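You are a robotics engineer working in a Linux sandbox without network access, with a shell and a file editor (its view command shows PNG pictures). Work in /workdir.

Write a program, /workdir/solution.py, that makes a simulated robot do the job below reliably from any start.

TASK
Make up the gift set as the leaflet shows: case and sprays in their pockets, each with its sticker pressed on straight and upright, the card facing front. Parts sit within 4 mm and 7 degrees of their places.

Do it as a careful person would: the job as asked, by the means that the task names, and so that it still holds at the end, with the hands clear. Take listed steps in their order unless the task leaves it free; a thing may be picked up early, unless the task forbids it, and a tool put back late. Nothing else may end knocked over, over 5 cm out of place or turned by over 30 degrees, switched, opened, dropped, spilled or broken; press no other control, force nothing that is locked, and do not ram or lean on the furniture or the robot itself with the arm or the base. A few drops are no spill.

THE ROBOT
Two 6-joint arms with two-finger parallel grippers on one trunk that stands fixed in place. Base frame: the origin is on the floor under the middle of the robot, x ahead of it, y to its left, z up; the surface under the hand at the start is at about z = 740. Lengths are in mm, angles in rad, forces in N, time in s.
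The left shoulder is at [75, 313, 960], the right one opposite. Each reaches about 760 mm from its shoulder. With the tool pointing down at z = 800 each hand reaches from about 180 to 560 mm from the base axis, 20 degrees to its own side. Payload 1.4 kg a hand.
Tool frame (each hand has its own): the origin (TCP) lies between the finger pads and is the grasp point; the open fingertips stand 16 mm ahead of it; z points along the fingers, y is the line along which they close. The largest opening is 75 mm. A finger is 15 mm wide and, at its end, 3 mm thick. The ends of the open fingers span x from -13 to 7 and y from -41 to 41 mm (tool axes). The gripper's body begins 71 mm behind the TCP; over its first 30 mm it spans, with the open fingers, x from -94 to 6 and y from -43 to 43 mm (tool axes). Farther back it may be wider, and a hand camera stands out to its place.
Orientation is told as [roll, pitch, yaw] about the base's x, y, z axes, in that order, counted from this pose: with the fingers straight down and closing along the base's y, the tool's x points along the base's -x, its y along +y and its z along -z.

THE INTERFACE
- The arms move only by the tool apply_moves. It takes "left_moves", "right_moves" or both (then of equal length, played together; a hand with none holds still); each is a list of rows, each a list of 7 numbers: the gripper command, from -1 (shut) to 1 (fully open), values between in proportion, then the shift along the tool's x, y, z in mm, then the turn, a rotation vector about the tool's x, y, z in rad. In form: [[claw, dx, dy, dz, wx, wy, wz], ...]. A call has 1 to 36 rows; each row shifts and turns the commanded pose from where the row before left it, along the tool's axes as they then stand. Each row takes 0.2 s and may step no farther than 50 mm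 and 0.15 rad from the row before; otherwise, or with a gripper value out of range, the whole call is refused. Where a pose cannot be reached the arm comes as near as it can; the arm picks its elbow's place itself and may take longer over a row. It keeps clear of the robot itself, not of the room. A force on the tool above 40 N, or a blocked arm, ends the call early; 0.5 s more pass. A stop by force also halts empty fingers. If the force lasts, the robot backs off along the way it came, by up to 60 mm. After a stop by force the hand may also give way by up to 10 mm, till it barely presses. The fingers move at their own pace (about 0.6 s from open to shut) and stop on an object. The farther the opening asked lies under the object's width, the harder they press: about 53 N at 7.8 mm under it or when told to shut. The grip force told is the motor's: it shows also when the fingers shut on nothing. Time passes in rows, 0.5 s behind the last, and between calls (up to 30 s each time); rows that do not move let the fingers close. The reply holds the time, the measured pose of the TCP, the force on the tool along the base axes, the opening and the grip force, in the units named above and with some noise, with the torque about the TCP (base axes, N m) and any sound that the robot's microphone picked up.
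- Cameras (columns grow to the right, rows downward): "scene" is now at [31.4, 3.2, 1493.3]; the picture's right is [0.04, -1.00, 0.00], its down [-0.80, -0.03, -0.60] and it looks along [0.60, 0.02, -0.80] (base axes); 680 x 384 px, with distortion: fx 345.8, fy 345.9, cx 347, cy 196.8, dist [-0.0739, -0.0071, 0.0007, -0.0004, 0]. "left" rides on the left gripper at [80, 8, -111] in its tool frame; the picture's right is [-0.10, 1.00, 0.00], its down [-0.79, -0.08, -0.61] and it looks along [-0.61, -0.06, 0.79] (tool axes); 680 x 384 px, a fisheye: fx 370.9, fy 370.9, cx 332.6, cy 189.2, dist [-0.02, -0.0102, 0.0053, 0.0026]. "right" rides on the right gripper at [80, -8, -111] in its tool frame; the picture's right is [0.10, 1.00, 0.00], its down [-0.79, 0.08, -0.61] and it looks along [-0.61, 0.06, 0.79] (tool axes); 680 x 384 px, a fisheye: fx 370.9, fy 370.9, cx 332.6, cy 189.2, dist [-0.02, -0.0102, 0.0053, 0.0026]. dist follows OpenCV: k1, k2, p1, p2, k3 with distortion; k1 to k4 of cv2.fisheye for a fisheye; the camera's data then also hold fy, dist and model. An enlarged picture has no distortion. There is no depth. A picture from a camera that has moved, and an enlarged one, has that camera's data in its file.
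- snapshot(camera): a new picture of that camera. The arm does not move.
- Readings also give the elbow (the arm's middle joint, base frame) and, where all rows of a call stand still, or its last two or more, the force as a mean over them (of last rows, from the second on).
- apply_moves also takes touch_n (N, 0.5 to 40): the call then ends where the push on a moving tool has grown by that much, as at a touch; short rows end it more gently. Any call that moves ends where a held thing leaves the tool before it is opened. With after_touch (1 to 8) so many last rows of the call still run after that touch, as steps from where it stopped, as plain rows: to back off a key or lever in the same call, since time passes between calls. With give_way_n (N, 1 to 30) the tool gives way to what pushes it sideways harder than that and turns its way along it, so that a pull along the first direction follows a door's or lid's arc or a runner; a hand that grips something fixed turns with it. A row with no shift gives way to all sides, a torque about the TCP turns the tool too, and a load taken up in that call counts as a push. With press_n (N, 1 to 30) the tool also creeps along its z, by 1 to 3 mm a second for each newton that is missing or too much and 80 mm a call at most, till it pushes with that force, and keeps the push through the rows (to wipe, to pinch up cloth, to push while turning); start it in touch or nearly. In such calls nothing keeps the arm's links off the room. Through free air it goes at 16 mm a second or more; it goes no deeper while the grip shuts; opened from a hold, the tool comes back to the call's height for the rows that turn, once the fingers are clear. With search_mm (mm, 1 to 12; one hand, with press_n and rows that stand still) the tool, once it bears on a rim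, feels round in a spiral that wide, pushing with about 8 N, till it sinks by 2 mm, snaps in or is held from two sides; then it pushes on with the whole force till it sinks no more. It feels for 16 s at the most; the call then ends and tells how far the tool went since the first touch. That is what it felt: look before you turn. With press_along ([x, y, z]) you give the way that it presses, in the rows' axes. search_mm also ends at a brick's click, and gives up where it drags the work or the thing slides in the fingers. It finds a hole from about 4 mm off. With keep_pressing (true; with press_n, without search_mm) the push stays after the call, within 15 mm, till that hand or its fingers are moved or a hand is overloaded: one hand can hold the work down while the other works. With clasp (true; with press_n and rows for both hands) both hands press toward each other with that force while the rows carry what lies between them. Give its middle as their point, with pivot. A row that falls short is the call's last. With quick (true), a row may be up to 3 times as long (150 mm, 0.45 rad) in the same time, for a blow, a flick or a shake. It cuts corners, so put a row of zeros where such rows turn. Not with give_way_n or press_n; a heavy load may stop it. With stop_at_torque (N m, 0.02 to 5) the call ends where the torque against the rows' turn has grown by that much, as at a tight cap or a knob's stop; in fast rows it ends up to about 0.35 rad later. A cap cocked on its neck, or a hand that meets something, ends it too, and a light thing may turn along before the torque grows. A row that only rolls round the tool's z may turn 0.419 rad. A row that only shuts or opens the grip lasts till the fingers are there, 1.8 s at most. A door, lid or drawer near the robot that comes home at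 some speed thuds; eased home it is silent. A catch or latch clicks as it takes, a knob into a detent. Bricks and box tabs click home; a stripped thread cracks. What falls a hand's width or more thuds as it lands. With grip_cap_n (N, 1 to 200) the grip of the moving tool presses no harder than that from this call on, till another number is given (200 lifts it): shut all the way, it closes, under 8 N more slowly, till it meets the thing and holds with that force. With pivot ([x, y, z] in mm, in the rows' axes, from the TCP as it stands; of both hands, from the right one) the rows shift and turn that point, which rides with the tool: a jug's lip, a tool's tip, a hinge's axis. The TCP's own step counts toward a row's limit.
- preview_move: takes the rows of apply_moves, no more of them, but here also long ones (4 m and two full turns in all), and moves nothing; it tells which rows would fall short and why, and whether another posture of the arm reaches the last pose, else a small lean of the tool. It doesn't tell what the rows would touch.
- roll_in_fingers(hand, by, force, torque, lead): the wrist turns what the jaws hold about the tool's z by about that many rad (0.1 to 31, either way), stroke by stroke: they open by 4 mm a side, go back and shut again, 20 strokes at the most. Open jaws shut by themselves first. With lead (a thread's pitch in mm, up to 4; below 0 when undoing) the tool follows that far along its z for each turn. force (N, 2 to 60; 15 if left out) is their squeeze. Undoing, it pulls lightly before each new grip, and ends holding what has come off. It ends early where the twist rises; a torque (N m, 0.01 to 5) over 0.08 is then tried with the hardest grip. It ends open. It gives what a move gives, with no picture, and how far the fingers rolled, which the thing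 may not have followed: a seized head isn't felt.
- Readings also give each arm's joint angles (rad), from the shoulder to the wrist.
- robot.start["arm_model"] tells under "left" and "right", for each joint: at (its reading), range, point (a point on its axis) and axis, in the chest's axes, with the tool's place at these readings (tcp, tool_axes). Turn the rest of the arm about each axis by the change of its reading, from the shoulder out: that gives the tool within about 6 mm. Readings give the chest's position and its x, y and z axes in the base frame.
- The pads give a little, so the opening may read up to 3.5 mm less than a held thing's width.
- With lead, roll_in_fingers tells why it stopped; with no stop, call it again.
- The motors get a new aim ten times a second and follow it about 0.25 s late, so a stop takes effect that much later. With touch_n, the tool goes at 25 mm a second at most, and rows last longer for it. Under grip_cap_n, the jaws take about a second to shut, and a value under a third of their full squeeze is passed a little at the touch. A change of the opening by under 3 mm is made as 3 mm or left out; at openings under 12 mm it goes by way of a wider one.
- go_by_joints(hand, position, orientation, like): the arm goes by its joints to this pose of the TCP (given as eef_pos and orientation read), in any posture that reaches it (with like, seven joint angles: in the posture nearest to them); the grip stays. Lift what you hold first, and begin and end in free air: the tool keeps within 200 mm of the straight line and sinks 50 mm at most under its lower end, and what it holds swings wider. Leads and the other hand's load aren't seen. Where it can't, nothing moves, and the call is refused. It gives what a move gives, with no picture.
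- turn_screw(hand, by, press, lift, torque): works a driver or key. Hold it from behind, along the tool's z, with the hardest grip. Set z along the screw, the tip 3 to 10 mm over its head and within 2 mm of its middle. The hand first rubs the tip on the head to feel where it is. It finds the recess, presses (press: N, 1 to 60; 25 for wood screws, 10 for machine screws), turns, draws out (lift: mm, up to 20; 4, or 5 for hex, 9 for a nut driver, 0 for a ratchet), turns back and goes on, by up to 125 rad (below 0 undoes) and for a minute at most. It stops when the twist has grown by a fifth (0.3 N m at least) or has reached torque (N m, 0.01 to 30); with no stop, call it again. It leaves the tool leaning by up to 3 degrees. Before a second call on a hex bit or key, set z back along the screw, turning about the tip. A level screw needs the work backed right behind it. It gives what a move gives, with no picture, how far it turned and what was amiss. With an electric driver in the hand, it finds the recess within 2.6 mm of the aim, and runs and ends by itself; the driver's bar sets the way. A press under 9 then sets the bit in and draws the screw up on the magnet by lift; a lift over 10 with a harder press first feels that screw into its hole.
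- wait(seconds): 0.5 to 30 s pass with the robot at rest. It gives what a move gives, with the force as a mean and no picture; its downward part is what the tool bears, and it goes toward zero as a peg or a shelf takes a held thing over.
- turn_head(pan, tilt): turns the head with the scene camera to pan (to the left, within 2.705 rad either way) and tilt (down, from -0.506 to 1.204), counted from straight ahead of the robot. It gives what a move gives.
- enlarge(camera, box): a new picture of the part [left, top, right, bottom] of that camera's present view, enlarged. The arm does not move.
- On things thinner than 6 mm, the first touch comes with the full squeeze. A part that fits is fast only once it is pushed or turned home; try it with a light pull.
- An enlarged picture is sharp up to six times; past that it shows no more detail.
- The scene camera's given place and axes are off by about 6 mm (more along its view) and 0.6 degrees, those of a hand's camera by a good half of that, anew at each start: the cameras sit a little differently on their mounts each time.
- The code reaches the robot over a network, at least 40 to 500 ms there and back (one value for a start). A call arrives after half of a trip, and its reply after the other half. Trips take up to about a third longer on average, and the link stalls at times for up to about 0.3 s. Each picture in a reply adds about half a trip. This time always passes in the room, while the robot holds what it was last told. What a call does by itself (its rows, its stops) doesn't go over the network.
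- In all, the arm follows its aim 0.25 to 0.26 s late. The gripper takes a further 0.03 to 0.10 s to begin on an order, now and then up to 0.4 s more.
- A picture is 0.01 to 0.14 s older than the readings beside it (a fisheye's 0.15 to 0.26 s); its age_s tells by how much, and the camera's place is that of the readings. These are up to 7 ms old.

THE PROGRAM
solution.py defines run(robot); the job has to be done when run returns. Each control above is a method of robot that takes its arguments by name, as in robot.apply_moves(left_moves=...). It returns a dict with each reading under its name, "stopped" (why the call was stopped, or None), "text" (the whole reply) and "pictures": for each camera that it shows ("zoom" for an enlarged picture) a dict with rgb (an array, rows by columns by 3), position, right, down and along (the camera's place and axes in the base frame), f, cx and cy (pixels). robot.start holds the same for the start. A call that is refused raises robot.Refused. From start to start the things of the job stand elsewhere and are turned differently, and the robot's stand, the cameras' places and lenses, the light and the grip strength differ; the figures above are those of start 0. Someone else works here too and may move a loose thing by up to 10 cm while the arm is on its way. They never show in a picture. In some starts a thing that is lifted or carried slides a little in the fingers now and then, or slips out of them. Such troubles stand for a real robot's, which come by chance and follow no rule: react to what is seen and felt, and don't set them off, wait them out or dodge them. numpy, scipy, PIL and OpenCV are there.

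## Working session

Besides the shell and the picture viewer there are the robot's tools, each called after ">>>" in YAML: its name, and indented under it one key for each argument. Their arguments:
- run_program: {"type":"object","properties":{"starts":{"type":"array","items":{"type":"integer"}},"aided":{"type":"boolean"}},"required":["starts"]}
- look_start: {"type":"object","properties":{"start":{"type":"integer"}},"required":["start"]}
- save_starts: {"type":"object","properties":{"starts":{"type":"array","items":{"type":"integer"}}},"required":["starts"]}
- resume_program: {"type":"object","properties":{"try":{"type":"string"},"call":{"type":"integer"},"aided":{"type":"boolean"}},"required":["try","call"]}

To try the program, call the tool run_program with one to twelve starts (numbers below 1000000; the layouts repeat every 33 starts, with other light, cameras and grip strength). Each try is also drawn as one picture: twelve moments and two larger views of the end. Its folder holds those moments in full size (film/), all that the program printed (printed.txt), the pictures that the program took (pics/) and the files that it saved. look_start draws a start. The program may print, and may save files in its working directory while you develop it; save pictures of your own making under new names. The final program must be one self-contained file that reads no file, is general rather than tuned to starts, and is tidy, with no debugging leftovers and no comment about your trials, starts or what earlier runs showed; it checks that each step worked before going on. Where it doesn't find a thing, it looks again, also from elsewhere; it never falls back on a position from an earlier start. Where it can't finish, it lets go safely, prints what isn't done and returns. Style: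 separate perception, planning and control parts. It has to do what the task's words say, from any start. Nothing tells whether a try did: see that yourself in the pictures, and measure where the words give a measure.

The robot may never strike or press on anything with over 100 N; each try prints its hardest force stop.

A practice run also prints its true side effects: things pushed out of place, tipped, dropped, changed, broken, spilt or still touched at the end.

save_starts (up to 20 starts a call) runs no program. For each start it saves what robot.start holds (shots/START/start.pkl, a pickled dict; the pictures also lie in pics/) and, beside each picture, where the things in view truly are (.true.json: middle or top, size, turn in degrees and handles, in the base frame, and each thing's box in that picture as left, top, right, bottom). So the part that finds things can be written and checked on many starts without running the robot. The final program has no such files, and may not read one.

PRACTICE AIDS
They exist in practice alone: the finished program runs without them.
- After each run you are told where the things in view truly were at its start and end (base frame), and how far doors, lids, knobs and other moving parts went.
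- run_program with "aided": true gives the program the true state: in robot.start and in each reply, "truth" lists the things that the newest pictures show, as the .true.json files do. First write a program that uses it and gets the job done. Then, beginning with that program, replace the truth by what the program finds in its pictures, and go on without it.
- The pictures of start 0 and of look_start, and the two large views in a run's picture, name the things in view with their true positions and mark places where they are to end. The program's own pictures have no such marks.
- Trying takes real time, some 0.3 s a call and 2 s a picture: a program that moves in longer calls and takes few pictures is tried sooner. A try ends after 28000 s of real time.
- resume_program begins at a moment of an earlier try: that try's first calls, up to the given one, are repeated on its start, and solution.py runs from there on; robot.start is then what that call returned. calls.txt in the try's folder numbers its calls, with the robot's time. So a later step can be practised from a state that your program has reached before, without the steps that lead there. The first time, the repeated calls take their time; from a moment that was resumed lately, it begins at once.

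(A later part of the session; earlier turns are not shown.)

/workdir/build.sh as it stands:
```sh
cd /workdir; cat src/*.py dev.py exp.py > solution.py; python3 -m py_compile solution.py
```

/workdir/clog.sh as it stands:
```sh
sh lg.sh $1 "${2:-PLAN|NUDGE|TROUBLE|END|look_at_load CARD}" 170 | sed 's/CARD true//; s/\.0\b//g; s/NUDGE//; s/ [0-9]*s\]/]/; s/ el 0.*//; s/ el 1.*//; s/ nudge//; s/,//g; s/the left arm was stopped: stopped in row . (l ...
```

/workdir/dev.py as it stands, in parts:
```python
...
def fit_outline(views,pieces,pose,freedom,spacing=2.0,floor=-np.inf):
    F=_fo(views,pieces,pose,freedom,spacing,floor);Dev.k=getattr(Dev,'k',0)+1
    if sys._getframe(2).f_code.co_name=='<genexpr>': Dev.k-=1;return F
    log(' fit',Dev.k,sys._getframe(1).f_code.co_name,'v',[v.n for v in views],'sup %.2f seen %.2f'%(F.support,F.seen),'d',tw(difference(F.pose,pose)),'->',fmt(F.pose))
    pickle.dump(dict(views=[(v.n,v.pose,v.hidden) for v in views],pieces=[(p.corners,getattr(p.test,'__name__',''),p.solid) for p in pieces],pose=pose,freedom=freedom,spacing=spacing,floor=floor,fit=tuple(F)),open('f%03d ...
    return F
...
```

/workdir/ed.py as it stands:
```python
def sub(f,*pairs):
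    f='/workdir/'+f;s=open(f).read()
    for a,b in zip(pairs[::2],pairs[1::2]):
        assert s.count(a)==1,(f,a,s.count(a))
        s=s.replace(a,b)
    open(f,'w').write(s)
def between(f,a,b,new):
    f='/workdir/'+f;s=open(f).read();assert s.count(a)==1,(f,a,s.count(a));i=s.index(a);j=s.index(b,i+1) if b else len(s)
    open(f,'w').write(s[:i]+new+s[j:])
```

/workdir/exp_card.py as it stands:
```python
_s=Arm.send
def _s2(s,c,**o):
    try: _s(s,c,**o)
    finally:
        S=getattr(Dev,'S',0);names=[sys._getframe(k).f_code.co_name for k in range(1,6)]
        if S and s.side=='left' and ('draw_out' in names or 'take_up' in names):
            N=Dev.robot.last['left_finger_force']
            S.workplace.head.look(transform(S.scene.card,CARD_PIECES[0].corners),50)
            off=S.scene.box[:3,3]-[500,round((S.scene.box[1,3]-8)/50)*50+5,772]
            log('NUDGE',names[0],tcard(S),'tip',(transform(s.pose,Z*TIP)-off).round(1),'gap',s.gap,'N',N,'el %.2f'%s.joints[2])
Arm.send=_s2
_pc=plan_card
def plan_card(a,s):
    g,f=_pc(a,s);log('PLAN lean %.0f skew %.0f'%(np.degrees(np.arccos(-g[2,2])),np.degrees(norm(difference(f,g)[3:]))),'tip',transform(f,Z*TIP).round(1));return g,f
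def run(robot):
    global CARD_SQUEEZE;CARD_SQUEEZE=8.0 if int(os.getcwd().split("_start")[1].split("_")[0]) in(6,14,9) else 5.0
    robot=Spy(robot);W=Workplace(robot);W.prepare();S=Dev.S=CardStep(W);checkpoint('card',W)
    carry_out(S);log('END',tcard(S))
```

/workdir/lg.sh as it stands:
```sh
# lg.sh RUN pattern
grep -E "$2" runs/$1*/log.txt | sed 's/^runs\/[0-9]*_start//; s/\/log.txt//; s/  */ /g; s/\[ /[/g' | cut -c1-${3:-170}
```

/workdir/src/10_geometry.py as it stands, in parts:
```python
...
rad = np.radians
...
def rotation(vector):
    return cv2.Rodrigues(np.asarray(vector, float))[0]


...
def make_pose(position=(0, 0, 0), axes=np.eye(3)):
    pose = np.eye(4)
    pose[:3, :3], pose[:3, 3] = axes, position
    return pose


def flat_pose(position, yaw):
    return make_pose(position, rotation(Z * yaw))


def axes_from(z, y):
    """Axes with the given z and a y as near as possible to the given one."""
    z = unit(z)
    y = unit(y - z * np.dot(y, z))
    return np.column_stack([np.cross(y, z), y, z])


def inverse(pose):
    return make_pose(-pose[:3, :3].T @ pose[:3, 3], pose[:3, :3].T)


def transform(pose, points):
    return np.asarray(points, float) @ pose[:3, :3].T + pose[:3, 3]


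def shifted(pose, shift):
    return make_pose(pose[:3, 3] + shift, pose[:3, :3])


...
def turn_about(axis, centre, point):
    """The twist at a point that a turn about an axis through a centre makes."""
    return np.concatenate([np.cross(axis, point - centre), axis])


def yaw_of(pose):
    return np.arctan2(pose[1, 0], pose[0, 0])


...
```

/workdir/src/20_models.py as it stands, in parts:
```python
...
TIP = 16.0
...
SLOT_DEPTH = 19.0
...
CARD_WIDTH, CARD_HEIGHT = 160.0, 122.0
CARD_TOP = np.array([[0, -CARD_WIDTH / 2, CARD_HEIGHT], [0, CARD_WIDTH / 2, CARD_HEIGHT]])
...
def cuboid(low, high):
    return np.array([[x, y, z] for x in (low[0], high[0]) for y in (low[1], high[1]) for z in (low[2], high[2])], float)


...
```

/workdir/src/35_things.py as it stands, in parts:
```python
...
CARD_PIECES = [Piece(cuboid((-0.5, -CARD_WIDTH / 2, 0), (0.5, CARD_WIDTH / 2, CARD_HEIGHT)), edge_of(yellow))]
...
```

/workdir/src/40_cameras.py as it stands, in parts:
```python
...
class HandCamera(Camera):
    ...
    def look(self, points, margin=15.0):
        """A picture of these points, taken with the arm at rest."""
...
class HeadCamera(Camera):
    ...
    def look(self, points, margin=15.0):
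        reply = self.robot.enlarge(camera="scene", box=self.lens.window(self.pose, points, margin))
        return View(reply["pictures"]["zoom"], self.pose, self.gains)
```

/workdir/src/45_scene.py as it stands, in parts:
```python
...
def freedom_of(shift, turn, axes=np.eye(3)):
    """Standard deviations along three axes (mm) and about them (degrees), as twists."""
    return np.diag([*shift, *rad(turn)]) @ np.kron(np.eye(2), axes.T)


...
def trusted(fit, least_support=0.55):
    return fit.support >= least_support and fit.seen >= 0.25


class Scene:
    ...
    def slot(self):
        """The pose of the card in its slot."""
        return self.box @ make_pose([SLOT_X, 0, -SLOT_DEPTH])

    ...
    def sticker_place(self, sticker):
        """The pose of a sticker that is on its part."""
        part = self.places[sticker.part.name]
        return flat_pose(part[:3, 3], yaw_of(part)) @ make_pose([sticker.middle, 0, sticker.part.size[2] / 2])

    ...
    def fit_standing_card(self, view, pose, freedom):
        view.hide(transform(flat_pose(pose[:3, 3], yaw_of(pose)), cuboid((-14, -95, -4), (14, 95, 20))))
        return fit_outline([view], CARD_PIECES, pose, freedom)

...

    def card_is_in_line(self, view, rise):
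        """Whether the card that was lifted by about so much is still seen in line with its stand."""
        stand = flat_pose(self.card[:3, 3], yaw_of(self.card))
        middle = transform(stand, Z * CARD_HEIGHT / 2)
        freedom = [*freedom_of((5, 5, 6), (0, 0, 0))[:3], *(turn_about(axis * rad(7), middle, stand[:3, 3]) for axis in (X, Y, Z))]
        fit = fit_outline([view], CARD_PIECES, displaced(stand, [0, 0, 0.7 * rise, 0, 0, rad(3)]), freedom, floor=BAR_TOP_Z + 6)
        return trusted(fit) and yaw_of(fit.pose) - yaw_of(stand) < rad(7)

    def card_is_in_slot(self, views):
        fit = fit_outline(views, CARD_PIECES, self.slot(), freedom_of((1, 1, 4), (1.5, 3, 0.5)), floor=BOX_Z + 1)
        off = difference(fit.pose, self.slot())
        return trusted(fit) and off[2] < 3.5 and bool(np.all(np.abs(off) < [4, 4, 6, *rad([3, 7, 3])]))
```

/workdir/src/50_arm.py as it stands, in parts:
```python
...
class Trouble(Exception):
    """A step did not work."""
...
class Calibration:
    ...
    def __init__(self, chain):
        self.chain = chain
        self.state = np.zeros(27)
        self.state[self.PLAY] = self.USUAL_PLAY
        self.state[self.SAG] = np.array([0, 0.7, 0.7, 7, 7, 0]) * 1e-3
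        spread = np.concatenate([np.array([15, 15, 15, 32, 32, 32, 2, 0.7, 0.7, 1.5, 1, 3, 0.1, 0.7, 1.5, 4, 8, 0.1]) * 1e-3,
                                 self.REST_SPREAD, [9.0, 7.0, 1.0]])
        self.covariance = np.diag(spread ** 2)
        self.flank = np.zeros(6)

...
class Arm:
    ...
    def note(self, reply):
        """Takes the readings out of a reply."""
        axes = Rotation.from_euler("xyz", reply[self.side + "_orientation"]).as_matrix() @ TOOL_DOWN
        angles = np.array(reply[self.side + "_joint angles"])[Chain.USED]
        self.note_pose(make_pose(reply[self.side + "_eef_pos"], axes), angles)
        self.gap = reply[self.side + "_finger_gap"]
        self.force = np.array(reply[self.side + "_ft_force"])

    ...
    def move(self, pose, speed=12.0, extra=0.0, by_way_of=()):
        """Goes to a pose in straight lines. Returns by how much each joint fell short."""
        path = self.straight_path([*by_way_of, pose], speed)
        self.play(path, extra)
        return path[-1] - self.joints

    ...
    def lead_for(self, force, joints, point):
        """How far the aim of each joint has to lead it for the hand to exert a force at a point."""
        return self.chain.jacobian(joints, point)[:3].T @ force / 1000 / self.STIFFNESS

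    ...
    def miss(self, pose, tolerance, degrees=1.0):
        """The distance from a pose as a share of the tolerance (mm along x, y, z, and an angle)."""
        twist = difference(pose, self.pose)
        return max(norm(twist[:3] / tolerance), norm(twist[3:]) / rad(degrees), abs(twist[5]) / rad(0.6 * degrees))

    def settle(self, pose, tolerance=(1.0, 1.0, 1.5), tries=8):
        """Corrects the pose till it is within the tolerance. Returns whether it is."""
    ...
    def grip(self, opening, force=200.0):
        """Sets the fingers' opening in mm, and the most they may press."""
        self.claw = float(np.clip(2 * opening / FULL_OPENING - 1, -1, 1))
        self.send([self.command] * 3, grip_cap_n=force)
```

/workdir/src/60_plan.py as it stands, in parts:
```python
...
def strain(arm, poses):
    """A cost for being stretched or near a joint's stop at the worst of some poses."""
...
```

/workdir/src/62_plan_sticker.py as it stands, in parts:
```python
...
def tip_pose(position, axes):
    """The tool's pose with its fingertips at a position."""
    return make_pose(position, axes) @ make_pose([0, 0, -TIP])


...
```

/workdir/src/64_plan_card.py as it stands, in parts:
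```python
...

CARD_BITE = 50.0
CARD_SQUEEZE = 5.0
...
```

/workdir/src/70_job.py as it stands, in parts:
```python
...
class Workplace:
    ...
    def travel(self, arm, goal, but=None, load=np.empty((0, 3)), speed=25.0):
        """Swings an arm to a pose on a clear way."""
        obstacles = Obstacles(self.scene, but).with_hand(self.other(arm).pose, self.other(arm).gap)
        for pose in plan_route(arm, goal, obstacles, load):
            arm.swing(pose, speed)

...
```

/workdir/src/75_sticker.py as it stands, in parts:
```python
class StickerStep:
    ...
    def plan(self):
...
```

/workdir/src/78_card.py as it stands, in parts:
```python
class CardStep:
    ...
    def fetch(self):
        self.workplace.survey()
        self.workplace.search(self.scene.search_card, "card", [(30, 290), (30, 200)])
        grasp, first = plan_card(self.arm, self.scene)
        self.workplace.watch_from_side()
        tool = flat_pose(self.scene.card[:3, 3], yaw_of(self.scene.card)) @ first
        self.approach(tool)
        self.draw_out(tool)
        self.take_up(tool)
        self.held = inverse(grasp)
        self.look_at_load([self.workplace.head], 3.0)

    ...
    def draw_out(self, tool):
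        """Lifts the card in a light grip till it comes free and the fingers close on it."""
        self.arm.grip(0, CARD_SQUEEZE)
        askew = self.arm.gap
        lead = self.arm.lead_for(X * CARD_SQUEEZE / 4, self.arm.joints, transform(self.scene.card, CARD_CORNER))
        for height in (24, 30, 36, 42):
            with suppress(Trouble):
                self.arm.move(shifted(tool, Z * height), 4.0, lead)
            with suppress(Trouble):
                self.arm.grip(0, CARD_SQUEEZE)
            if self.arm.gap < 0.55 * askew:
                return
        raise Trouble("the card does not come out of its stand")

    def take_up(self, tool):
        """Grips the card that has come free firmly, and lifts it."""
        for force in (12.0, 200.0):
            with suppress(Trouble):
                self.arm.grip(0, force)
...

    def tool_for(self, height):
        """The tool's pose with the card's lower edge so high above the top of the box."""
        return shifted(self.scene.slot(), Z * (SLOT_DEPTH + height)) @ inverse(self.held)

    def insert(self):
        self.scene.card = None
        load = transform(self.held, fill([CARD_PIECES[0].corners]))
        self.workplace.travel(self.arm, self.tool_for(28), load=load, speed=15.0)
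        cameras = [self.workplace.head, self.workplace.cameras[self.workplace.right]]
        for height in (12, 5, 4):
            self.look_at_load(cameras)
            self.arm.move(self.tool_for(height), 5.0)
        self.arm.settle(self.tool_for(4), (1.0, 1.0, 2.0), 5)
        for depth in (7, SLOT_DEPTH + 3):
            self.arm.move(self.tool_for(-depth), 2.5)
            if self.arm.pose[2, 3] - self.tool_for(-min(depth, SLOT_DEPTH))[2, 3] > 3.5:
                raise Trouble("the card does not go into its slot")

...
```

```bash
cd /workdir
python3 - <<'E'
from ed import *
between('src/64_plan_card.py','CARD_BITE = 50.0',None,'''CARD_BITE = 56.0
CARD_SQUEEZE = 5.0
CARD_LIFTS = (24, 30, 36, 42)
CARD_CORNER = np.array([0, -CARD_WIDTH / 2, 0])
SWING_AXIS = rotation(X * rad(20)) @ Z


def card_grasp(lean, skew=0.0):
    """The tool's pose in the card's frame when it leans to the left and pinches the upper left corner.
    A skew turns it out of the card's plane, so that the wrist comes nearer to the robot."""
    axes = axes_from(rotation(-X * rad(lean)) @ -Z, -X)
    pads = np.array([0, 40.0, CARD_HEIGHT - CARD_BITE]) - 22 * axes[:, 2]
    return make_pose(pads, rotation(SWING_AXIS * rad(skew))) @ tip_pose(22 * axes[:, 2], axes)


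def plan_card(arm, scene):
    """The grasp in which to carry the card, and the one in which to draw it out of its stand,
    which is too far away to hold the fingers square to the card."""
    plans = []
    for lean in range(37, 56, 3):
        grasp = card_grasp(lean)
        cost = lean / 20 + strain(arm, [shifted(scene.slot(), [6, 0, 50]) @ grasp, scene.slot() @ card_grasp(lean + 3)])
        for skew in range(18, 41, 2) if np.isfinite(cost) else []:
            first = card_grasp(lean, skew)
            plans.append((cost + skew / 8 + strain(arm, [shifted(scene.card, Z * max(CARD_LIFTS)) @ first]), grasp, first))
    cost, grasp, first = min(plans, key=lambda plan: plan[0], default=(np.inf, None, None))
    if not np.isfinite(cost):
        raise Trouble("the card is out of reach")
    return grasp, first
''')
between('src/78_card.py','        tool = flat_pose(self.scene.card','    def tool_for(self, height)','''        tool = self.approach(first)
        for _ in range(3):
            self.draw_out(tool)
            if self.take_up(tool):
                break
        self.arm.grip(0)
        self.arm.move(shifted(tool, [-25, 0, 40]), 5.0)
        self.held = inverse(grasp)
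        self.look_at_load([self.workplace.head], 3.0)

    def approach(self, grasp):
        """Brings the open fingers around the card. Returns the tool's pose there."""
        self.workplace.travel(self.arm, shifted(upright(self.scene.card) @ grasp, [-10, 0, CARD_BITE + 25]))
        self.arm.grip(60)
        for height in (CARD_BITE + 5, 0):
            self.scene.refit_card(self.workplace.look(self.camera, transform(self.scene.card, CARD_TOP), 30))
            tool = upright(self.scene.card) @ grasp
            self.arm.move(shifted(tool, Z * height), 6.0)
        if not self.arm.settle(tool, (4.0, 4.0, 7.0), 3) and self.arm.miss(tool, (6.0, 7.0, 10.0), 4.0) > 1:
            raise Trouble("the fingers do not get around the card")
        return tool

    def draw_out(self, tool):
        """Lifts the card in a light grip till it comes free and swings towards the fingers' plane.
        They then stay a little open, and it comes to rest between them, on top of its stand."""
        self.arm.grip(0, CARD_SQUEEZE)
        self.arm.grip(self.arm.gap - 7, CARD_SQUEEZE)
        lead = self.arm.lead_for(X * CARD_SQUEEZE / 4, self.arm.joints, transform(self.scene.card, CARD_CORNER))
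        for height in CARD_LIFTS:
            with suppress(Trouble):
                self.arm.move(shifted(tool, Z * height), 4.0, lead)
            if self.arm.squeeze < 1.0:
                break

    def take_up(self, tool):
        """Comes down again for a deep bite. Returns whether the fingers then close on the card's faces."""
        with suppress(Trouble):
            self.arm.move(shifted(tool, [-10, 0, 6]), 4.0)
        with suppress(Trouble):
            self.arm.grip(0, 12.0)
        return self.arm.gap < 9

    def look_at_load(self, cameras, doubt=1.0):
        """Finds how the card hangs in the fingers."""
        pose, tip = self.arm.pose @ self.held, transform(self.arm.pose, Z * TIP)
        views = [self.workplace.look(camera, transform(pose, CARD_PIECES[0].corners), 20) for camera in cameras]
        for spread in (doubt, 3 * doubt):
            freedom = [*freedom_of((1.5 + spread / 3, 2 * spread, 2 * spread), (0, 0, min(spread, 2)), pose[:3, :3]),
                       turn_about(pose[:3, 0] * rad(spread), tip, pose[:3, 3]),
                       turn_about(pose[:3, 1] * rad(min(spread, 2)), tip, pose[:3, 3])]
            fit = fit_outline(views, CARD_PIECES, pose, freedom)
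            if trusted(fit, 0.6):
                self.held = inverse(self.arm.pose) @ fit.pose
                return
        raise Trouble("the card is not seen in the fingers")

''')
sub('src/78_card.py','''        for depth in (7, SLOT_DEPTH + 3):''','''        for depth in (10, SLOT_DEPTH + 3):''','[2, 3] > 3.5:','[2, 3] > 6:')
between('src/45_scene.py','    def card_is_in_line(','    def card_is_in_slot','''    def refit_card(self, view):
        fit = self.fit_standing_card(view, self.card, freedom_of((4, 4, 3), (1, 1.5, 1.5)))
        if trusted(fit):
            self.card = fit.pose

''')
sub('src/45_scene.py','transform(flat_pose(pose[:3, 3], yaw_of(pose)), cuboid((-14','transform(upright(pose), cuboid((-14')
sub('src/50_arm.py','''        self.force = np.array(reply[self.side + "_ft_force"])''','''        self.squeeze = reply[self.side + "_finger_force"]
        self.force = np.array(reply[self.side + "_ft_force"])''','[15, 15, 15, 32, 32, 32,','[13, 13, 13, 38, 38, 38,','[9.0, 7.0, 1.0]','[13.0, 7.0, 1.0]')
sub('exp_card.py','8.0 if int','5.0 if int')
E
grep -n "def " src/10_geometry.py; grep -n "\.force" src/*.py
```

```text
11:def unit(vector):
16:def rotation(vector):
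20:def rotation_vector(matrix):
24:def make_pose(position=(0, 0, 0), axes=np.eye(3)):
30:def flat_pose(position, yaw):
34:def axes_from(z, y):
41:def inverse(pose):
45:def transform(pose, points):
49:def shifted(pose, shift):
53:def displaced(pose, twist):
58:def difference(pose, reference):
64:def turn_about(axis, centre, point):
69:def yaw_of(pose):
73:def wrapped(angle):
77:def ramp(value, low, high):
81:def rounded_rectangle(length, width, radius=0.0):
92:def at_height(outline, z):
src/50_arm.py:178:        self.force = np.array(reply[self.side + "_ft_force"])
```

```bash
cd /workdir && python3 - <<'E'
from ed import *
sub('src/10_geometry.py','def wrapped(angle):','''def upright(pose):
    return flat_pose(pose[:3, 3], yaw_of(pose))


def wrapped(angle):''')
sub('src/78_card.py','''                break
        self.arm.grip(0)
''','''                break
        else:
            raise Trouble("the card does not come out of its stand")
        with suppress(Trouble):
            self.arm.grip(0)
''')
sub('src/45_scene.py','return flat_pose(part[:3, 3], yaw_of(part)) @ make_pose([sticker','return upright(part) @ make_pose([sticker')
sub('exp_card.py',"""            S.workplace.head.look(transform(S.scene.card,CARD_PIECES[0].corners),50)
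""","""            S.workplace.head.look(transform(S.scene.card,CARD_PIECES[0].corners),50)
""")
E
grep -n "flat_pose(.*yaw_of" src/*.py | cut -c1-140; cp exp_card.py exp.py; sh build.sh
```

```text
src/10_geometry.py:74:    return flat_pose(pose[:3, 3], yaw_of(pose))
src/45_scene.py:89:        self.box = flat_pose([*fit.pose[:2, 3], BOX_Z], yaw_of(fit.pose))
src/45_scene.py:169:        return flat_pose([*pose[:2, 3], self.ground(middle) + part.size[2] / 2], yaw_of(pose))
src/60_plan.py:151:            pose = flat_pose([*spot[:2], scene.ground(spot) + part.size[2] / 2], yaw_of(scene.box) + rad(yaw))
```

>>> run_program:
  starts: [5,6,9,10,13,14]
  aided: true

```text
start 5: the program ran to its end; ended at 138 s after 90 calls; force stops 0; side effects: none; picture: runs/060_start5/film.png
truly, at the start (base frame, mm): yellow mask case middle [490.0, 142.0, 759.0], turned -88.0 degrees; pink pocket spray middle [503.0, 337.0, 765.0], turned 28.0 degrees; blue pocket spray middle [496.0, 219.0, 765.0], turned -86.0 degrees; navy sticker middle [556.0, -310.0, 814.0], turned -90.0 degrees; green sticker middle [543.0, -370.0, 814.0], turned -90.0 degrees; orange sticker middle [543.0, -250.0, 814.0], turned -90.0 degrees; yellow greeting card middle [628.0, 240.0, 811.0], turned -90.0 degrees; pen pot middle [-15.0, 580.0, 799.0], turned 180.0 degrees; sticker peel block middle [572.0, -310.0, 781.0], turned -90.0 degrees
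truly, at the end (base frame, mm): yellow mask case middle [490.0, 142.0, 759.0], turned -88.0 degrees; pink pocket spray middle [503.0, 337.0, 765.0], turned 28.0 degrees; blue pocket spray middle [496.0, 219.0, 765.0], turned -86.0 degrees; navy sticker middle [556.0, -310.0, 814.0], turned -90.0 degrees; green sticker middle [543.0, -370.0, 814.0], turned -90.0 degrees; orange sticker middle [543.0, -250.0, 814.0], turned -90.0 degrees; yellow greeting card middle [563.0, -45.0, 814.0], turned -90.0 degrees; sticker peel block middle [572.0, -310.0, 781.0], turned -90.0 degrees; gift box middle [500.0, -45.0, 760.0], turned -90.0 degrees; gift set board middle [545.0, -45.0, 753.0], turned -90.0 degrees; pen pot middle [-15.0, 580.0, 799.0], turned 180.0 degrees; gift set leaflet middle [811.0, -62.0, 873.0], turned -89.0 degrees; marker pen middle [-70.0, 710.0, 759.0], turned -172.0 degrees

start 6: the program ran to its end; ended at 129 s after 92 calls; force stops 0; side effects: none; picture: runs/060_start6/film.png
truly, at the start (base frame, mm): yellow mask case middle [490.0, 142.0, 759.0], turned -88.0 degrees; pink pocket spray middle [499.0, 297.0, 765.0], turned -95.0 degrees; blue pocket spray middle [496.0, 219.0, 765.0], turned -86.0 degrees; navy sticker middle [556.0, -310.0, 814.0], turned -90.0 degrees; green sticker middle [543.0, -370.0, 814.0], turned -90.0 degrees; orange sticker middle [543.0, -250.0, 814.0], turned -90.0 degrees; yellow greeting card middle [627.0, 240.0, 811.0], turned -90.0 degrees; gift box middle [500.0, -45.0, 760.0], turned -90.0 degrees; sticker peel block middle [572.0, -310.0, 781.0], turned -90.0 degrees; gift set board middle [545.0, -45.0, 753.0], turned -90.0 degrees
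truly, at the end (base frame, mm): yellow mask case middle [490.0, 142.0, 759.0], turned -88.0 degrees; pink pocket spray middle [499.0, 297.0, 765.0], turned -95.0 degrees; blue pocket spray middle [495.0, 219.0, 765.0], turned -86.0 degrees; navy sticker middle [556.0, -310.0, 814.0], turned -90.0 degrees; green sticker middle [543.0, -370.0, 814.0], turned -90.0 degrees; orange sticker middle [543.0, -250.0, 814.0], turned -90.0 degrees; yellow greeting card middle [566.0, -44.0, 814.0], turned -90.0 degrees; sticker peel block middle [572.0, -310.0, 781.0], turned -90.0 degrees; gift box middle [499.0, -45.0, 760.0], turned -90.0 degrees; gift set board middle [545.0, -45.0, 753.0], turned -90.0 degrees; gift set leaflet middle [827.0, -71.0, 873.0], turned -88.0 degrees

start 9: the program ran to its end; ended at 131 s after 93 calls; force stops 0; side effects: none; picture: runs/060_start9/film.png
truly, at the start (base frame, mm): yellow mask case middle [490.0, 192.0, 759.0], turned -88.0 degrees; pink pocket spray middle [499.0, 347.0, 765.0], turned -95.0 degrees; blue pocket spray middle [496.0, 269.0, 765.0], turned -86.0 degrees; navy sticker middle [556.0, -260.0, 814.0], turned -90.0 degrees; green sticker middle [543.0, -320.0, 814.0], turned -90.0 degrees; orange sticker middle [543.0, -200.0, 814.0], turned -90.0 degrees; yellow greeting card middle [628.0, 290.0, 811.0], turned -90.0 degrees; pen pot middle [-15.0, 630.0, 799.0], turned 180.0 degrees; sticker peel block middle [572.0, -260.0, 781.0], turned -90.0 degrees
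truly, at the end (base frame, mm): yellow mask case middle [489.0, 192.0, 759.0], turned -88.0 degrees; pink pocket spray middle [499.0, 347.0, 765.0], turned -95.0 degrees; blue pocket spray middle [495.0, 269.0, 765.0], turned -86.0 degrees; navy sticker middle [556.0, -260.0, 814.0], turned -90.0 degrees; green sticker middle [543.0, -320.0, 814.0], turned -90.0 degrees; orange sticker middle [543.0, -200.0, 814.0], turned -90.0 degrees; yellow greeting card middle [564.0, 6.0, 814.0], turned -89.0 degrees; sticker peel block middle [572.0, -260.0, 781.0], turned -90.0 degrees; gift box middle [499.0, 5.0, 760.0], turned -90.0 degrees; gift set board middle [544.0, 5.0, 753.0], turned -90.0 degrees; pen pot middle [-15.0, 630.0, 799.0], turned 180.0 degrees

start 10: the program ran to its end; ended at 125 s after 93 calls; force stops 0; side effects: none; picture: runs/060_start10/film.png
truly, at the start (base frame, mm): yellow mask case middle [490.0, 242.0, 759.0], turned -88.0 degrees; pink pocket spray middle [470.0, 401.0, 765.0], turned 97.0 degrees; blue pocket spray middle [496.0, 319.0, 765.0], turned -86.0 degrees; navy sticker middle [556.0, -210.0, 814.0], turned -90.0 degrees; green sticker middle [543.0, -270.0, 814.0], turned -90.0 degrees; orange sticker middle [543.0, -150.0, 814.0], turned -90.0 degrees; yellow greeting card middle [628.0, 340.0, 811.0], turned -90.0 degrees; pen pot middle [-15.0, 680.0, 799.0], turned 180.0 degrees; sticker peel block middle [572.0, -210.0, 781.0], turned -90.0 degrees
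truly, at the end (base frame, mm): yellow mask case middle [490.0, 242.0, 759.0], turned -88.0 degrees; pink pocket spray middle [470.0, 401.0, 765.0], turned 97.0 degrees; blue pocket spray middle [496.0, 319.0, 765.0], turned -86.0 degrees; navy sticker middle [556.0, -210.0, 814.0], turned -90.0 degrees; green sticker middle [543.0, -270.0, 814.0], turned -90.0 degrees; orange sticker middle [543.0, -150.0, 814.0], turned -90.0 degrees; yellow greeting card middle [562.0, 56.0, 814.0], turned -90.0 degrees; sticker peel block middle [572.0, -210.0, 781.0], turned -90.0 degrees; gift box middle [500.0, 55.0, 760.0], turned -90.0 degrees; gift set board middle [545.0, 55.0, 753.0], turned -90.0 degrees; pen pot middle [-15.0, 680.0, 799.0], turned 180.0 degrees; gift set leaflet middle [811.0, 48.0, 873.0], turned -88.0 degrees

start 13: the program ran to its end; ended at 130 s after 90 calls; force stops 0; side effects: none; picture: runs/060_start13/film.png
truly, at the start (base frame, mm): yellow mask case middle [490.0, 192.0, 759.0], turned -88.0 degrees; pink pocket spray middle [499.0, 347.0, 765.0], turned -95.0 degrees; blue pocket spray middle [496.0, 269.0, 765.0], turned -86.0 degrees; navy sticker middle [556.0, -260.0, 814.0], turned -90.0 degrees; green sticker middle [543.0, -320.0, 814.0], turned -90.0 degrees; orange sticker middle [543.0, -200.0, 814.0], turned -90.0 degrees; yellow greeting card middle [628.0, 290.0, 811.0], turned -90.0 degrees; pen pot middle [-15.0, 630.0, 799.0], turned 180.0 degrees; sticker peel block middle [572.0, -260.0, 781.0], turned -90.0 degrees
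truly, at the end (base frame, mm): yellow mask case middle [490.0, 192.0, 759.0], turned -88.0 degrees; pink pocket spray middle [500.0, 347.0, 765.0], turned -95.0 degrees; blue pocket spray middle [496.0, 269.0, 765.0], turned -86.0 degrees; navy sticker middle [556.0, -260.0, 814.0], turned -90.0 degrees; green sticker middle [543.0, -320.0, 814.0], turned -90.0 degrees; orange sticker middle [543.0, -200.0, 814.0], turned -90.0 degrees; yellow greeting card middle [564.0, 6.0, 814.0], turned -90.0 degrees; sticker peel block middle [572.0, -260.0, 781.0], turned -90.0 degrees; gift box middle [500.0, 6.0, 760.0], turned -90.0 degrees; gift set board middle [545.0, 5.0, 753.0], turned -90.0 degrees; pen pot middle [-15.0, 630.0, 799.0], turned 180.0 degrees; gift set leaflet middle [815.0, -66.0, 873.0], turned -93.0 degrees

start 14: the program ran to its end; ended at 132 s after 93 calls; force stops 0; side effects: none; picture: runs/060_start14/film.png
truly, at the start (base frame, mm): yellow mask case middle [490.0, 242.0, 759.0], turned -88.0 degrees; pink pocket spray middle [514.0, 420.0, 765.0], turned 20.0 degrees; blue pocket spray middle [496.0, 319.0, 765.0], turned -86.0 degrees; navy sticker middle [556.0, -210.0, 814.0], turned -90.0 degrees; green sticker middle [543.0, -270.0, 814.0], turned -90.0 degrees; orange sticker middle [543.0, -150.0, 814.0], turned -90.0 degrees; yellow greeting card middle [628.0, 340.0, 811.0], turned -90.0 degrees; pen pot middle [-15.0, 680.0, 799.0], turned 180.0 degrees; sticker peel block middle [572.0, -210.0, 781.0], turned -90.0 degrees
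truly, at the end (base frame, mm): yellow mask case middle [490.0, 242.0, 759.0], turned -88.0 degrees; pink pocket spray middle [514.0, 420.0, 765.0], turned 20.0 degrees; blue pocket spray middle [496.0, 319.0, 765.0], turned -86.0 degrees; navy sticker middle [556.0, -210.0, 814.0], turned -90.0 degrees; green sticker middle [543.0, -270.0, 814.0], turned -90.0 degrees; orange sticker middle [543.0, -150.0, 814.0], turned -90.0 degrees; yellow greeting card middle [565.0, 54.0, 814.0], turned -90.0 degrees; sticker peel block middle [572.0, -210.0, 781.0], turned -90.0 degrees; gift box middle [499.0, 55.0, 760.0], turned -90.0 degrees; gift set board middle [545.0, 55.0, 753.0], turned -90.0 degrees; gift set leaflet middle [816.0, -6.0, 873.0], turned -87.0 degrees; pen pot middle [-15.0, 680.0, 799.0], turned 180.0 degrees
```

```bash
cd /workdir && sh clog.sh 060 'PLAN|NUDGE|TROUBLE|END' | awk '{k=$1;sub(/:.*/,"",k); if(!(/grip/ && prev==k"g")) print; prev=k (/grip/?"g":"")}' | cut -c1-105; sh clog.sh 060 'look_at_load CARD' | awk -F: 's[$1]++<2' | sed 's/look_at_load//; s/bel \[[^]]*\]//' | cut -c1-170
```

```text
10:[42] PLAN lean 37 skew 28 tip [8.7 42. 66.7]
10:[56]  grip  [625 340 811] yaw 0 tilt 6 tip [634.8 379.1 809.5] gap 22.8 N 6.1
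10:[60]  play  [627 338 828] yaw 0 tilt 5 tip [635.7 381.3 832. ] gap 22.3 N 3.3
10:[62]  play  [627 337 829] yaw 0 tilt 6 tip [634.7 380.8 833.5] gap 22.3 N 3.7
10:[63] TROUBLE the held thing left the tool
10:[64]  play  [653 339 820] yaw 20 tilt 10 tip [643.2 383.6 851.3] gap 14.8 N 0
10:[66]  play  [644 347 803] yaw 14 tilt 27 tip [629.2 382.2 822. ] gap 15 N 0.3
10:[68]  grip  [662 353 809] yaw 25 tilt 17 tip [638.7 387.1 829.9] gap 1.9 N 8.8
10:[93] END  [562 56 814] yaw 0 tilt 0
13:[42] PLAN lean 37 skew 22 tip [6.9 41.3 66.5]
13:[55]  grip  [627 290 811] yaw 0 tilt 4 tip [631.7 336.9 812.9] gap 14.5 N 9
13:[59]  play  [627 288 827] yaw 1 tilt 4 tip [632.1 337.6 832.9] gap 13.8 N 6
13:[60] TROUBLE the held thing left the tool
13:[61]  play  [658 291 817] yaw 17 tilt 9 tip [642.1 338.7 851.7] gap 6.8 N 0
13:[63]  play  [646 288 815] yaw 17 tilt 20 tip [628. 338.4 820.2] gap 7 N 0.1
13:[65]  grip  [655 291 820] yaw 22 tilt 12 tip [634.6 340.9 823.9] gap 1 N 15.8
13:[90] END  [564 6 814] yaw 0 tilt 0
14:[43] PLAN lean 37 skew 28 tip [8.7 42. 66.7]
14:[57]  grip  [626 340 811] yaw 0 tilt 4 tip [632.8 377.2 813.6] gap 24.1 N 4.7
14:[61]  play  [627 340 825] yaw 0 tilt 4 tip [631.7 381.4 830.5] gap 22.6 N 4.4
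14:[62] TROUBLE the held thing left the tool
14:[63]  play  [650 349 809] yaw 11 tilt 8 tip [641.3 383.7 845.4] gap 15.7 N 0.1
14:[65]  play  [638 347 805] yaw 9 tilt 22 tip [626.8 381.5 819.5] gap 15.7 N 0
14:[67]  grip  [665 349 812] yaw 26 tilt 14 tip [637.3 387.2 829.9] gap 0.6 N 47.8
14:[93] END  [565 54 814] yaw 0 tilt 2
5:[42] PLAN lean 43 skew 20 tip [6.7 41.1 66.4]
5:[56]  grip  [627 239 811] yaw 0 tilt 3 tip [627.9 280.8 812.6] gap 14 N 8.3
5:[60]  play  [628 237 820] yaw 0 tilt 3 tip [629.1 281.9 825.1] gap 14 N 7.6
5:[62]  play  [636 241 829] yaw 5 tilt 3 tip [628.3 281.7 834.2] gap 13.7 N 6.3
5:[63] TROUBLE the held thing left the tool
5:[64]  play  [664 249 808] yaw 18 tilt 12 tip [639.3 285.5 849.1] gap 6.8 N 0
5:[66]  play  [656 247 806] yaw 17 tilt 19 tip [628.9 283.3 830.5] gap 6.8 N 0.5
5:[68]  grip  [658 247 810] yaw 19 tilt 11 tip [635. 285.3 835.3] gap 1.1 N 17.8
5:[90] END  [563 -45 814] yaw 0 tilt 0
6:[44] PLAN lean 55 skew 24 tip [8.6 41.7 66.6]
6:[58]  grip  [630 240 811] yaw 0 tilt 0 tip [643.1 291.6 811.7] gap 17.8 N 4.4
6:[62]  play  [627 238 825] yaw 1 tilt 5 tip [636.6 289.8 833. ] gap 14.4 N 5.1
6:[64]  play  [630 239 832] yaw 3 tilt 7 tip [639.6 290.9 840.8] gap 15.2 N 8.4
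6:[65] TROUBLE the held thing left the tool
6:[66]  play  [651 255 808] yaw 14 tilt 11 tip [643.1 292.3 852.1] gap 10.4 N 0.1
6:[68]  play  [646 254 807] yaw 14 tilt 16 tip [634.6 293.5 831.3] gap 10.4 N 0
6:[70]  grip  [659 258 809] yaw 23 tilt 13 tip [638.6 295.4 834. ] gap 0.7 N 35.3
6:[92] END  [566 -44 814] yaw 0 tilt 3
9:[42] PLAN lean 43 skew 26 tip [8.6 41.9 66.7]
9:[56]  grip  [626 289 811] yaw 0 tilt 5 tip [630.5 332.1 812.9] gap 18.9 N 6.9
9:[60]  play  [627 287 822] yaw 0 tilt 5 tip [630.6 332.4 826.8] gap 18.6 N 5.2
9:[62]  play  [628 288 827] yaw 0 tilt 5 tip [632.2 332.9 833.3] gap 18.9 N 6.1
9:[64]  play  [628 286 834] yaw 1 tilt 6 tip [631.4 332. 840.3] gap 18.6 N 4.5
9:[65] TROUBLE the held thing left the tool
9:[66]  play  [654 287 820] yaw 21 tilt 9 tip [637.4 332.9 854.8] gap 10.8 N 0.3
9:[68]  play  [645 294 805] yaw 15 tilt 24 tip [624.6 332.5 822.1] gap 10.8 N 0.7
9:[70]  grip  [660 302 814] yaw 23 tilt 14 tip [635. 339.1 828.7] gap 0.8 N 29.4
9:[93] END  [564 6 814] yaw 1 tilt 1
10:[71]   [631 348 827] yaw 26 tilt 9  [-1. -9.4 26. ] tip in card [2.2 39.6 85.4]
10:[75]   [565 55 864] yaw 0 tilt 2  [1.7 0.1 -0.4] tip in card [-0.8 39.5 85.5]
13:[68]   [625 286 844] yaw 21 tilt 9  [5.4 -7.2 20.5] tip in card [1.7 52.2 60.8]
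13:[73]   [570 2 853] yaw 0 tilt 4  [3.9 -0.5 0.4] tip in card [-1.2 55.1 62.7]
14:[70]   [632 342 831] yaw 26 tilt 8  [0.6 -8.8 26.2] tip in card [-0.4 45.8 80.1]
14:[75]   [564 55 862] yaw 0 tilt 1  [0.5 0.3 -0.3] tip in card [-2.2 45.2 82.5]
5:[71]   [628 246 827] yaw 19 tilt 7  [0.5 -7.4 19. ] tip in card [-0.5 41.1 88.4]
5:[76]   [562 -45 855] yaw 0 tilt 2  [0.7 1. 0.1] tip in card [-1. 41.5 89.6]
6:[73]   [638 258 826] yaw 23 tilt 11  [0.2 -11.4 22.5] tip in card [1.1 42.4 88.8]
6:[78]   [560 -41 851] yaw 0 tilt 3  [0.9 1.6 -0.1] tip in card [2.7 39.2 90.4]
9:[73]   [630 296 833] yaw 24 tilt 8  [0.4 -8.6 24.7] tip in card [0.6 41.4 80.8]
9:[78]   [562 5 856] yaw 0 tilt 5  [4.3 0.9 -0.1] tip in card [-1.3 41.4 83. ]
```

```bash
cd /workdir && python3 - <<'E'
from ed import *
sub('src/78_card.py','shifted(tool, [-10, 0, 6])','shifted(tool, [4, 0, 6])','self.arm.move(shifted(tool, [-25, 0, 40]), 5.0)','self.arm.move(shifted(tool, [-25, 0, 48]), 5.0, by_way_of=[shifted(tool, [4, 0, 36])])')
E
cat src/35_things.py; sed -n 135,183p src/60_plan.py; cat mont.py; for r in 027_start0 027_start1; do grep -E " fit .*(fit_part)" runs/$r/log.txt | head -12 | cut -c1-120; done
```

```text
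# ---------------------------------------------------------------------------
# Perception: how the things look (colours are balanced on the box's white top)
# ---------------------------------------------------------------------------

def redness(colours):
    return np.log((colours[..., 0] + 10) / (colours[..., 1] + 10))


def blueness(colours):
    return np.log((colours[..., 2] + 10) / (colours[..., 1] + 10))


def coolness(colours):
    return blueness(colours) - redness(colours)


def brightness(colours):
    return np.log(colours.mean(-1) + 10)


def yellow(colours):
    return ramp(-blueness(colours), 0.4, 0.6) * ramp(redness(colours), 0.4, 0.33) * ramp(redness(colours), -0.05, 0.05)


def pink(colours):
    return ramp(redness(colours), 0.06, 0.36) * ramp(blueness(colours), -0.08, 0.0)


def blue(colours):
    return ramp(coolness(colours), 0.2, 0.5) * ramp(redness(colours), -0.06, -0.12)


def green(colours):
    return ramp(-redness(colours), 0.15, 0.35) * ramp(-blueness(colours), 0.0, 0.1)


def orange(colours):
    return ramp(redness(colours), 0.25, 0.37) * ramp(-blueness(colours), 0.3, 0.5)


def navy(colours):
    return ramp(blueness(colours), 0.11, 0.2) * ramp(redness(colours), -0.1, -0.05) * ramp(redness(colours), 0.2, 0.1)


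def edge_of(colour, step=0.3):
    """A test for edges with more of a colour inside than outside."""
    return lambda inside, outside: ramp(colour(inside) - colour(outside), step / 4, step)


def box_rim(inside, outside):
    return (ramp(inside[..., 2] / (outside[..., 2] + 5), 1.25, 1.6) * ramp(coolness(inside), -0.5, -0.35)
            * (0.55 + 0.45 * ramp(coolness(inside) - coolness(outside), 0.05, 0.2)))


def box_slot(inside, outside):
    return 0.5 * ramp(outside[..., 2] / (inside[..., 2] + 5), 1.0, 1.15) * ramp(coolness(inside), -0.45, -0.3)


def clear_plastic(inside, outside):
    lighter = ramp(brightness(inside) - brightness(outside), 0.02, 0.15)
    cooler = ramp(coolness(inside) - coolness(outside), 0.005, 0.045) * ramp(coolness(inside), 0.0, 0.03)
    return np.maximum(lighter, 0.8 * cooler)


def tinted_plastic(colour):
    return lambda inside, outside: np.maximum(edge_of(colour, 0.12)(inside, outside), 0.7 * clear_plastic(inside, outside))


def slab(length, width, radius, layers):
    """Corners of a rounded body; each layer is a height and how far it is drawn in."""
    return np.vstack([at_height(rounded_rectangle(length - 2 * inset, width - 2 * inset, radius - inset), z)
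                      for z, inset in layers])


def along_x(points):
    return points[:, [2, 0, 1]]


def rod(diameter, begin, end):
    return along_x(slab(diameter, diameter, diameter / 2, [(begin, 0), (end, 0)]))


def spray_pieces(colour):
    body = np.vstack([slab(33.8, 33.8, 8.6, [(-50.2, 1.3), (-49.8, 0.4), (-49, 0), (8.1, 0)]), slab(22.8, 22.8, 11.4, [(15.9, 0)])])
    cap = slab(21, 21, 10.5, [(28.8, 0), (49.7, 0), (51, 1.3)])
    return [Piece(along_x(body), clear_plastic, True), Piece(rod(24.1, 15, 28.8), edge_of(colour), True),
            Piece(along_x(cap), tinted_plastic(colour), True)]


def darker_than_white(inside, outside):
    return ramp(brightness(outside) - brightness(inside), 0.1, 0.4) * ramp(blueness(inside), -0.05, 0.05)


BOX_PIECES = [Piece(at_height(rounded_rectangle(154, 232), 0), box_rim),
              Piece(at_height(rounded_rectangle(4, 163) + [62.5, 0], -1), box_slot)]
CASE_PIECES = [Piece(slab(112.2, 56, 8.2, [(-11.7, 2.2), (-9.5, 0), (10.4, 0), (11.7, 1.2)]), edge_of(yellow))]
CARD_PIECES = [Piece(cuboid((-0.5, -CARD_WIDTH / 2, 0), (0.5, CARD_WIDTH / 2, CARD_HEIGHT)), edge_of(yellow))]


def sticker_pieces(length, width, test):
    """The printed field inside a sticker's white border."""
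    return [Piece(at_height(rounded_rectangle(length - 2.4, width - 2.4, 3), 0), test)]


Part = namedtuple("Part", "name colour pieces size balance pocket depth extras")
Part.__doc__ = """A part with its size, the x of its centre of weight, the y and depth of its pocket
and the corners of what sticks out of it. Its frame has the origin in its middle and x along it."""

Sticker = namedtuple("Sticker", "name colour pieces size part middle")
Sticker.__doc__ = """A sticker, the part it goes on and the x of its middle there."""

KEY_RING = [((14, -33, -3), (38, -10, 3))]
CASE = Part("yellow case", yellow, CASE_PIECES, (112.0, 56.0, 22.0), 0.0, 0.0, 9.0, [])
BLUE_SPRAY = Part("blue spray", blue, spray_pieces(blue), (102.0, 34.0, 34.0), -15.0, -82.0, 12.0, KEY_RING)
PINK_SPRAY = Part("pink spray", pink, spray_pieces(pink), (102.0, 34.0, 34.0), -15.0, 82.0, 12.0, KEY_RING)
PARTS = [CASE, BLUE_SPRAY, PINK_SPRAY]
STICKERS = [Sticker("green sticker", green, sticker_pieces(46, 24, edge_of(green)), (46.0, 24.0), PINK_SPRAY, -21.0),
            Sticker("navy sticker", navy, sticker_pieces(72, 42, darker_than_white), (72.0, 42.0), CASE, 0.0),
            Sticker("orange sticker", orange, sticker_pieces(46, 24, edge_of(orange)), (46.0, 24.0), BLUE_SPRAY, -21.0)]


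def part_blocks(part):
    """The room that a part takes, as pairs of opposite corners."""
    half = np.array(part.size) / 2
    return [(-half, half), *part.extras]
    """What it costs to come to a tool pose with the fingers open, or to leave it."""
    way = [tool, tool @ CLOSE_BY, tool @ HOVER]
    room = obstacles.clearance(hand_points(opening), way)
    if room < 0.5:
        return np.inf
    return strain(arm, [tool, way[2], shifted(tool, [0, 0, 45])]) + 2 * ramp(room, 6, 0.5)


def resting_places(scene, part, obstacles):
    """Free places to put a part down on, nearest first, and least turned from its pocket first."""
    here = scene.places[part.name][:3, 3]
    spots = [here] + [transform(scene.box, [x, y, 0]) for x in (-10, -35, -180) for y in range(200, 341, 35)]
    spots.sort(key=lambda spot: norm(spot[:2] - here[:2]) + 100 * (scene.ground(spot) != MAT_Z))
    points = part_points(part)
    for yaw in (0, 30, -30, 60, -60, 75, -75, 90, -90):
        for spot in spots:
            pose = flat_pose([*spot[:2], scene.ground(spot) + part.size[2] / 2], yaw_of(scene.box) + rad(yaw))
            grounds = {scene.ground(corner) for corner in transform(pose, cuboid(*part_blocks(part)[0]) * 0.8)}
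            if len(grounds) == 1 and BOX_Z not in grounds and obstacles.clearance(points[points[:, 2] > 0], [pose]) > 6:
                yield pose


def plan_transfer(arm, scene, part):
    """The best way to take a part to its pocket, or else to a place from which it can be gripped for that."""
    obstacles = Obstacles(scene, part)
    narrow = part.size[1] + 12
    openings = {min(part.size[1] + 22, FULL_OPENING): 0.0, narrow: 0.7}
    pocket = scene.pocket(part)

    def pick_cost(pose, grasp):
        return min((grasp_cost(arm, obstacles, pose @ grasp, opening) + cost, opening) for opening, cost in openings.items())

    picks, fitting = [], []
    for grasp, cost in grasps(part):
        picking, opening = pick_cost(scene.places[part.name], grasp)
        placing = grasp_cost(arm, obstacles, pocket @ grasp, narrow)
        if np.isfinite(placing):
            fitting.append(grasp)
        if np.isfinite(picking):
            picks.append((cost + picking + placing, cost + picking, Transfer(grasp, opening, pocket)))
    if any(np.isfinite(pick[0]) for pick in picks):
        return min(picks, key=lambda pick: pick[0])[2]
    picks = [pick[2] for pick in sorted(picks, key=lambda pick: pick[1])[:6]]
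    for place in resting_places(scene, part, obstacles) if picks else []:
        if any(pick_cost(place, grasp)[0] < 2 for grasp in fitting[:3]):
            for pick in picks:
                if grasp_cost(arm, obstacles, place @ pick.grasp, narrow) < 2:
                    return pick._replace(goal=place)
    raise Trouble(f"the {part.name} lies where it cannot be gripped")
import sys,cv2,numpy as np
def mont(files,out,cols=2,scale=1.0,label=True):
    ims=[]
    for f in files:
        im=cv2.imread(f) if isinstance(f,str) else f.copy()
        if scale!=1: im=cv2.resize(im,None,fx=scale,fy=scale,interpolation=cv2.INTER_AREA if scale<1 else cv2.INTER_CUBIC)
        if label and isinstance(f,str): cv2.putText(im,'/'.join(f.split('/')[-3:]).replace('/pics',''),(3,12),cv2.FONT_HERSHEY_SIMPLEX,0.42,(0,0,255),1)
        ims.append(im)
    h=max(i.shape[0] for i in ims);w=max(i.shape[1] for i in ims)
    rows=(len(ims)+cols-1)//cols
    M=np.zeros((rows*h,cols*w,3),np.uint8)
    for k,i in enumerate(ims):
        M[k//cols*h:k//cols*h+i.shape[0],k%cols*w:k%cols*w+i.shape[1]]=i
    cv2.imwrite(out,M)
if __name__=='__main__':
    mont(sys.argv[4:],sys.argv[1],int(sys.argv[2]),float(sys.argv[3]))
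[13 7s]  fit 4 fit_part v [6] sup 0.75 seen 1.00 d [-0.1 -0.   0.2] [ 0.1 -0.   0. ]deg -> [511.  164.5 759.2] rpy[ 0.1 
[15 7s]  fit 5 fit_part v [8] sup 0.94 seen 1.00 d [-0.  -0.  -0.2] [-0.1 -0.1 -0. ]deg -> [492.  245.6 764.8] rpy[  0.1
[17 7s]  fit 6 fit_part v [10] sup 0.95 seen 1.00 d [-0.2 -0.2  2. ] [-0.9  0.4  0. ]deg -> [517.7 346.8 767. ] rpy[-0.9
[46 62s]  fit 19 fit_part v [27] sup 0.97 seen 1.00 d [-0.2  1.4 -0.9] [ 0.3  0.1 -0.2]deg -> [510.9 165.9 758.3] rpy[ 0
[48 64s]  fit 20 fit_part v [28] sup 0.98 seen 1.00 d [-0.  -1.9 -0.7] [0.  0.  0.2]deg -> [510.9 164.  757.6] rpy[ 0.4 
[70 86s]  fit 27 fit_part v [35, 36] sup 0.71 seen 0.70 d [ 0.9 -0.9 -0.3] [-0.6  0.  -0. ]deg -> [504.5  -3.5 773.7] rp
[73 104s]  fit 28 fit_part v [37] sup 0.96 seen 1.00 d [ 0.2  0.6 -1.8] [ 0.6  0.5 -0.5]deg -> [492.2 246.3 763. ] rpy[ 
[75 106s]  fit 29 fit_part v [38] sup 0.94 seen 1.00 d [-1.6  1.3  0.1] [-0.1  0.2  0.2]deg -> [490.7 247.6 763.2] rpy[ 
[92 128s]  fit 33 fit_part v [42] sup 0.96 seen 1.00 d [ 2.2 -0.7 -0.8] [ 0.8 -1.2  0.5]deg -> [494.2 245.  764.2] rpy[-
[95 140s]  fit 34 fit_part v [43] sup 0.95 seen 1.00 d [-1.8  1.4 -0.6] [-0.7  1.6  0.3]deg -> [492.4 246.4 763.6] rpy[ 
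[97 142s]  fit 35 fit_part v [44] sup 0.94 seen 1.00 d [ 1.1  0.3 -0.7] [ 0.4 -0.2 -0.1]deg -> [493.5 246.7 762.9] rpy[ 
[121 168s]  fit 42 fit_part v [51, 52] sup 0.89 seen 0.68 d [-0.1  0.  -0.3] [-0.3 -0.  -0.9]deg -> [502.7 -84.5 776.7] 
[13 8s]  fit 4 fit_part v [6] sup 0.82 seen 1.00 d [-0.1 -0.   0.7] [-0.1  0.   0. ]deg -> [490.2 145.8 759.7] rpy[-0.1 
[15 8s]  fit 5 fit_part v [8] sup 0.95 seen 1.00 d [-0.2 -0.1 -0.5] [ 1.2 -0.2  0. ]deg -> [496.3 231.4 764.5] rpy[ 1.2 
[17 8s]  fit 6 fit_part v [10] sup 0.86 seen 1.00 d [-1.  -0.7  0.6] [ 0.4  0.4 -0.2]deg -> [473.  336.9 765.6] rpy[ 0.3
[48 66s]  fit 19 fit_part v [27] sup 1.00 seen 1.00 d [-0.   1.2 -1. ] [0.5 0.1 0.3]deg -> [490.2 147.  758.6] rpy[0.5 0
[50 68s]  fit 20 fit_part v [28] sup 1.00 seen 1.00 d [-1.1 -1.5 -1.4] [0.  0.1 0.1]deg -> [489.1 145.5 757.2] rpy[0.5 0
[73 93s]  fit 27 fit_part v [35, 36] sup 0.81 seen 0.70 d [ 1.5 -0.8 -0.7] [-0.7  0.3 -0.1]deg -> [489.6 -41.9 773.3] rp
[76 104s]  fit 28 fit_part v [37] sup 0.93 seen 1.00 d [ 1.   1.3 -0.9] [-0.9  0.1  0.5]deg -> [497.3 232.7 763.6] rpy[ 
[78 106s]  fit 29 fit_part v [38] sup 0.97 seen 1.00 d [-1.5 -0.6 -1.6] [ 0.3  0.3 -0.1]deg -> [495.8 232.1 762.1] rpy[0
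[103 136s]  fit 36 fit_part v [45, 46] sup 0.82 seen 0.67 d [ 1.9 -0.2 -0.4] [-0.8  0.1 -1. ]deg -> [ 489.7 -123.3  776.
[107 146s]  fit 37 fit_part v [47] sup 0.66 seen 1.00 d [-1.8  2.4 -4. ] [ 0.2  0.1 -0.8]deg -> [471.3 339.3 761.5] rpy[
[110 148s]  fit 38 fit_part v [48] sup 0.70 seen 1.00 d [ 0.6  0.3 -1. ] [0.1 0.1 0.3]deg -> [471.8 339.6 760.5] rpy[ 0.
[130 173s]  fit 45 fit_part v [55, 56] sup 0.92 seen 0.69 d [ 1.6  0.2 -0.9] [ 0.3 -0.1 -0.2]deg -> [490.   41.2 776.1] 
```

```bash
cd /workdir && python3 mont.py pics/a.png 3 0.62 runs/027_start0/v006.png runs/027_start0/v027.png runs/027_start0/v028.png runs/027_start1/v006.png runs/027_start1/v027.png runs/027_start1/v028.png; ls runs/024_start0/pics | head -3; ls pics | head -40 | tr '\n' ' '
```

```text
000_left.json
000_left.png
000_right.json
a.png b.png 
```

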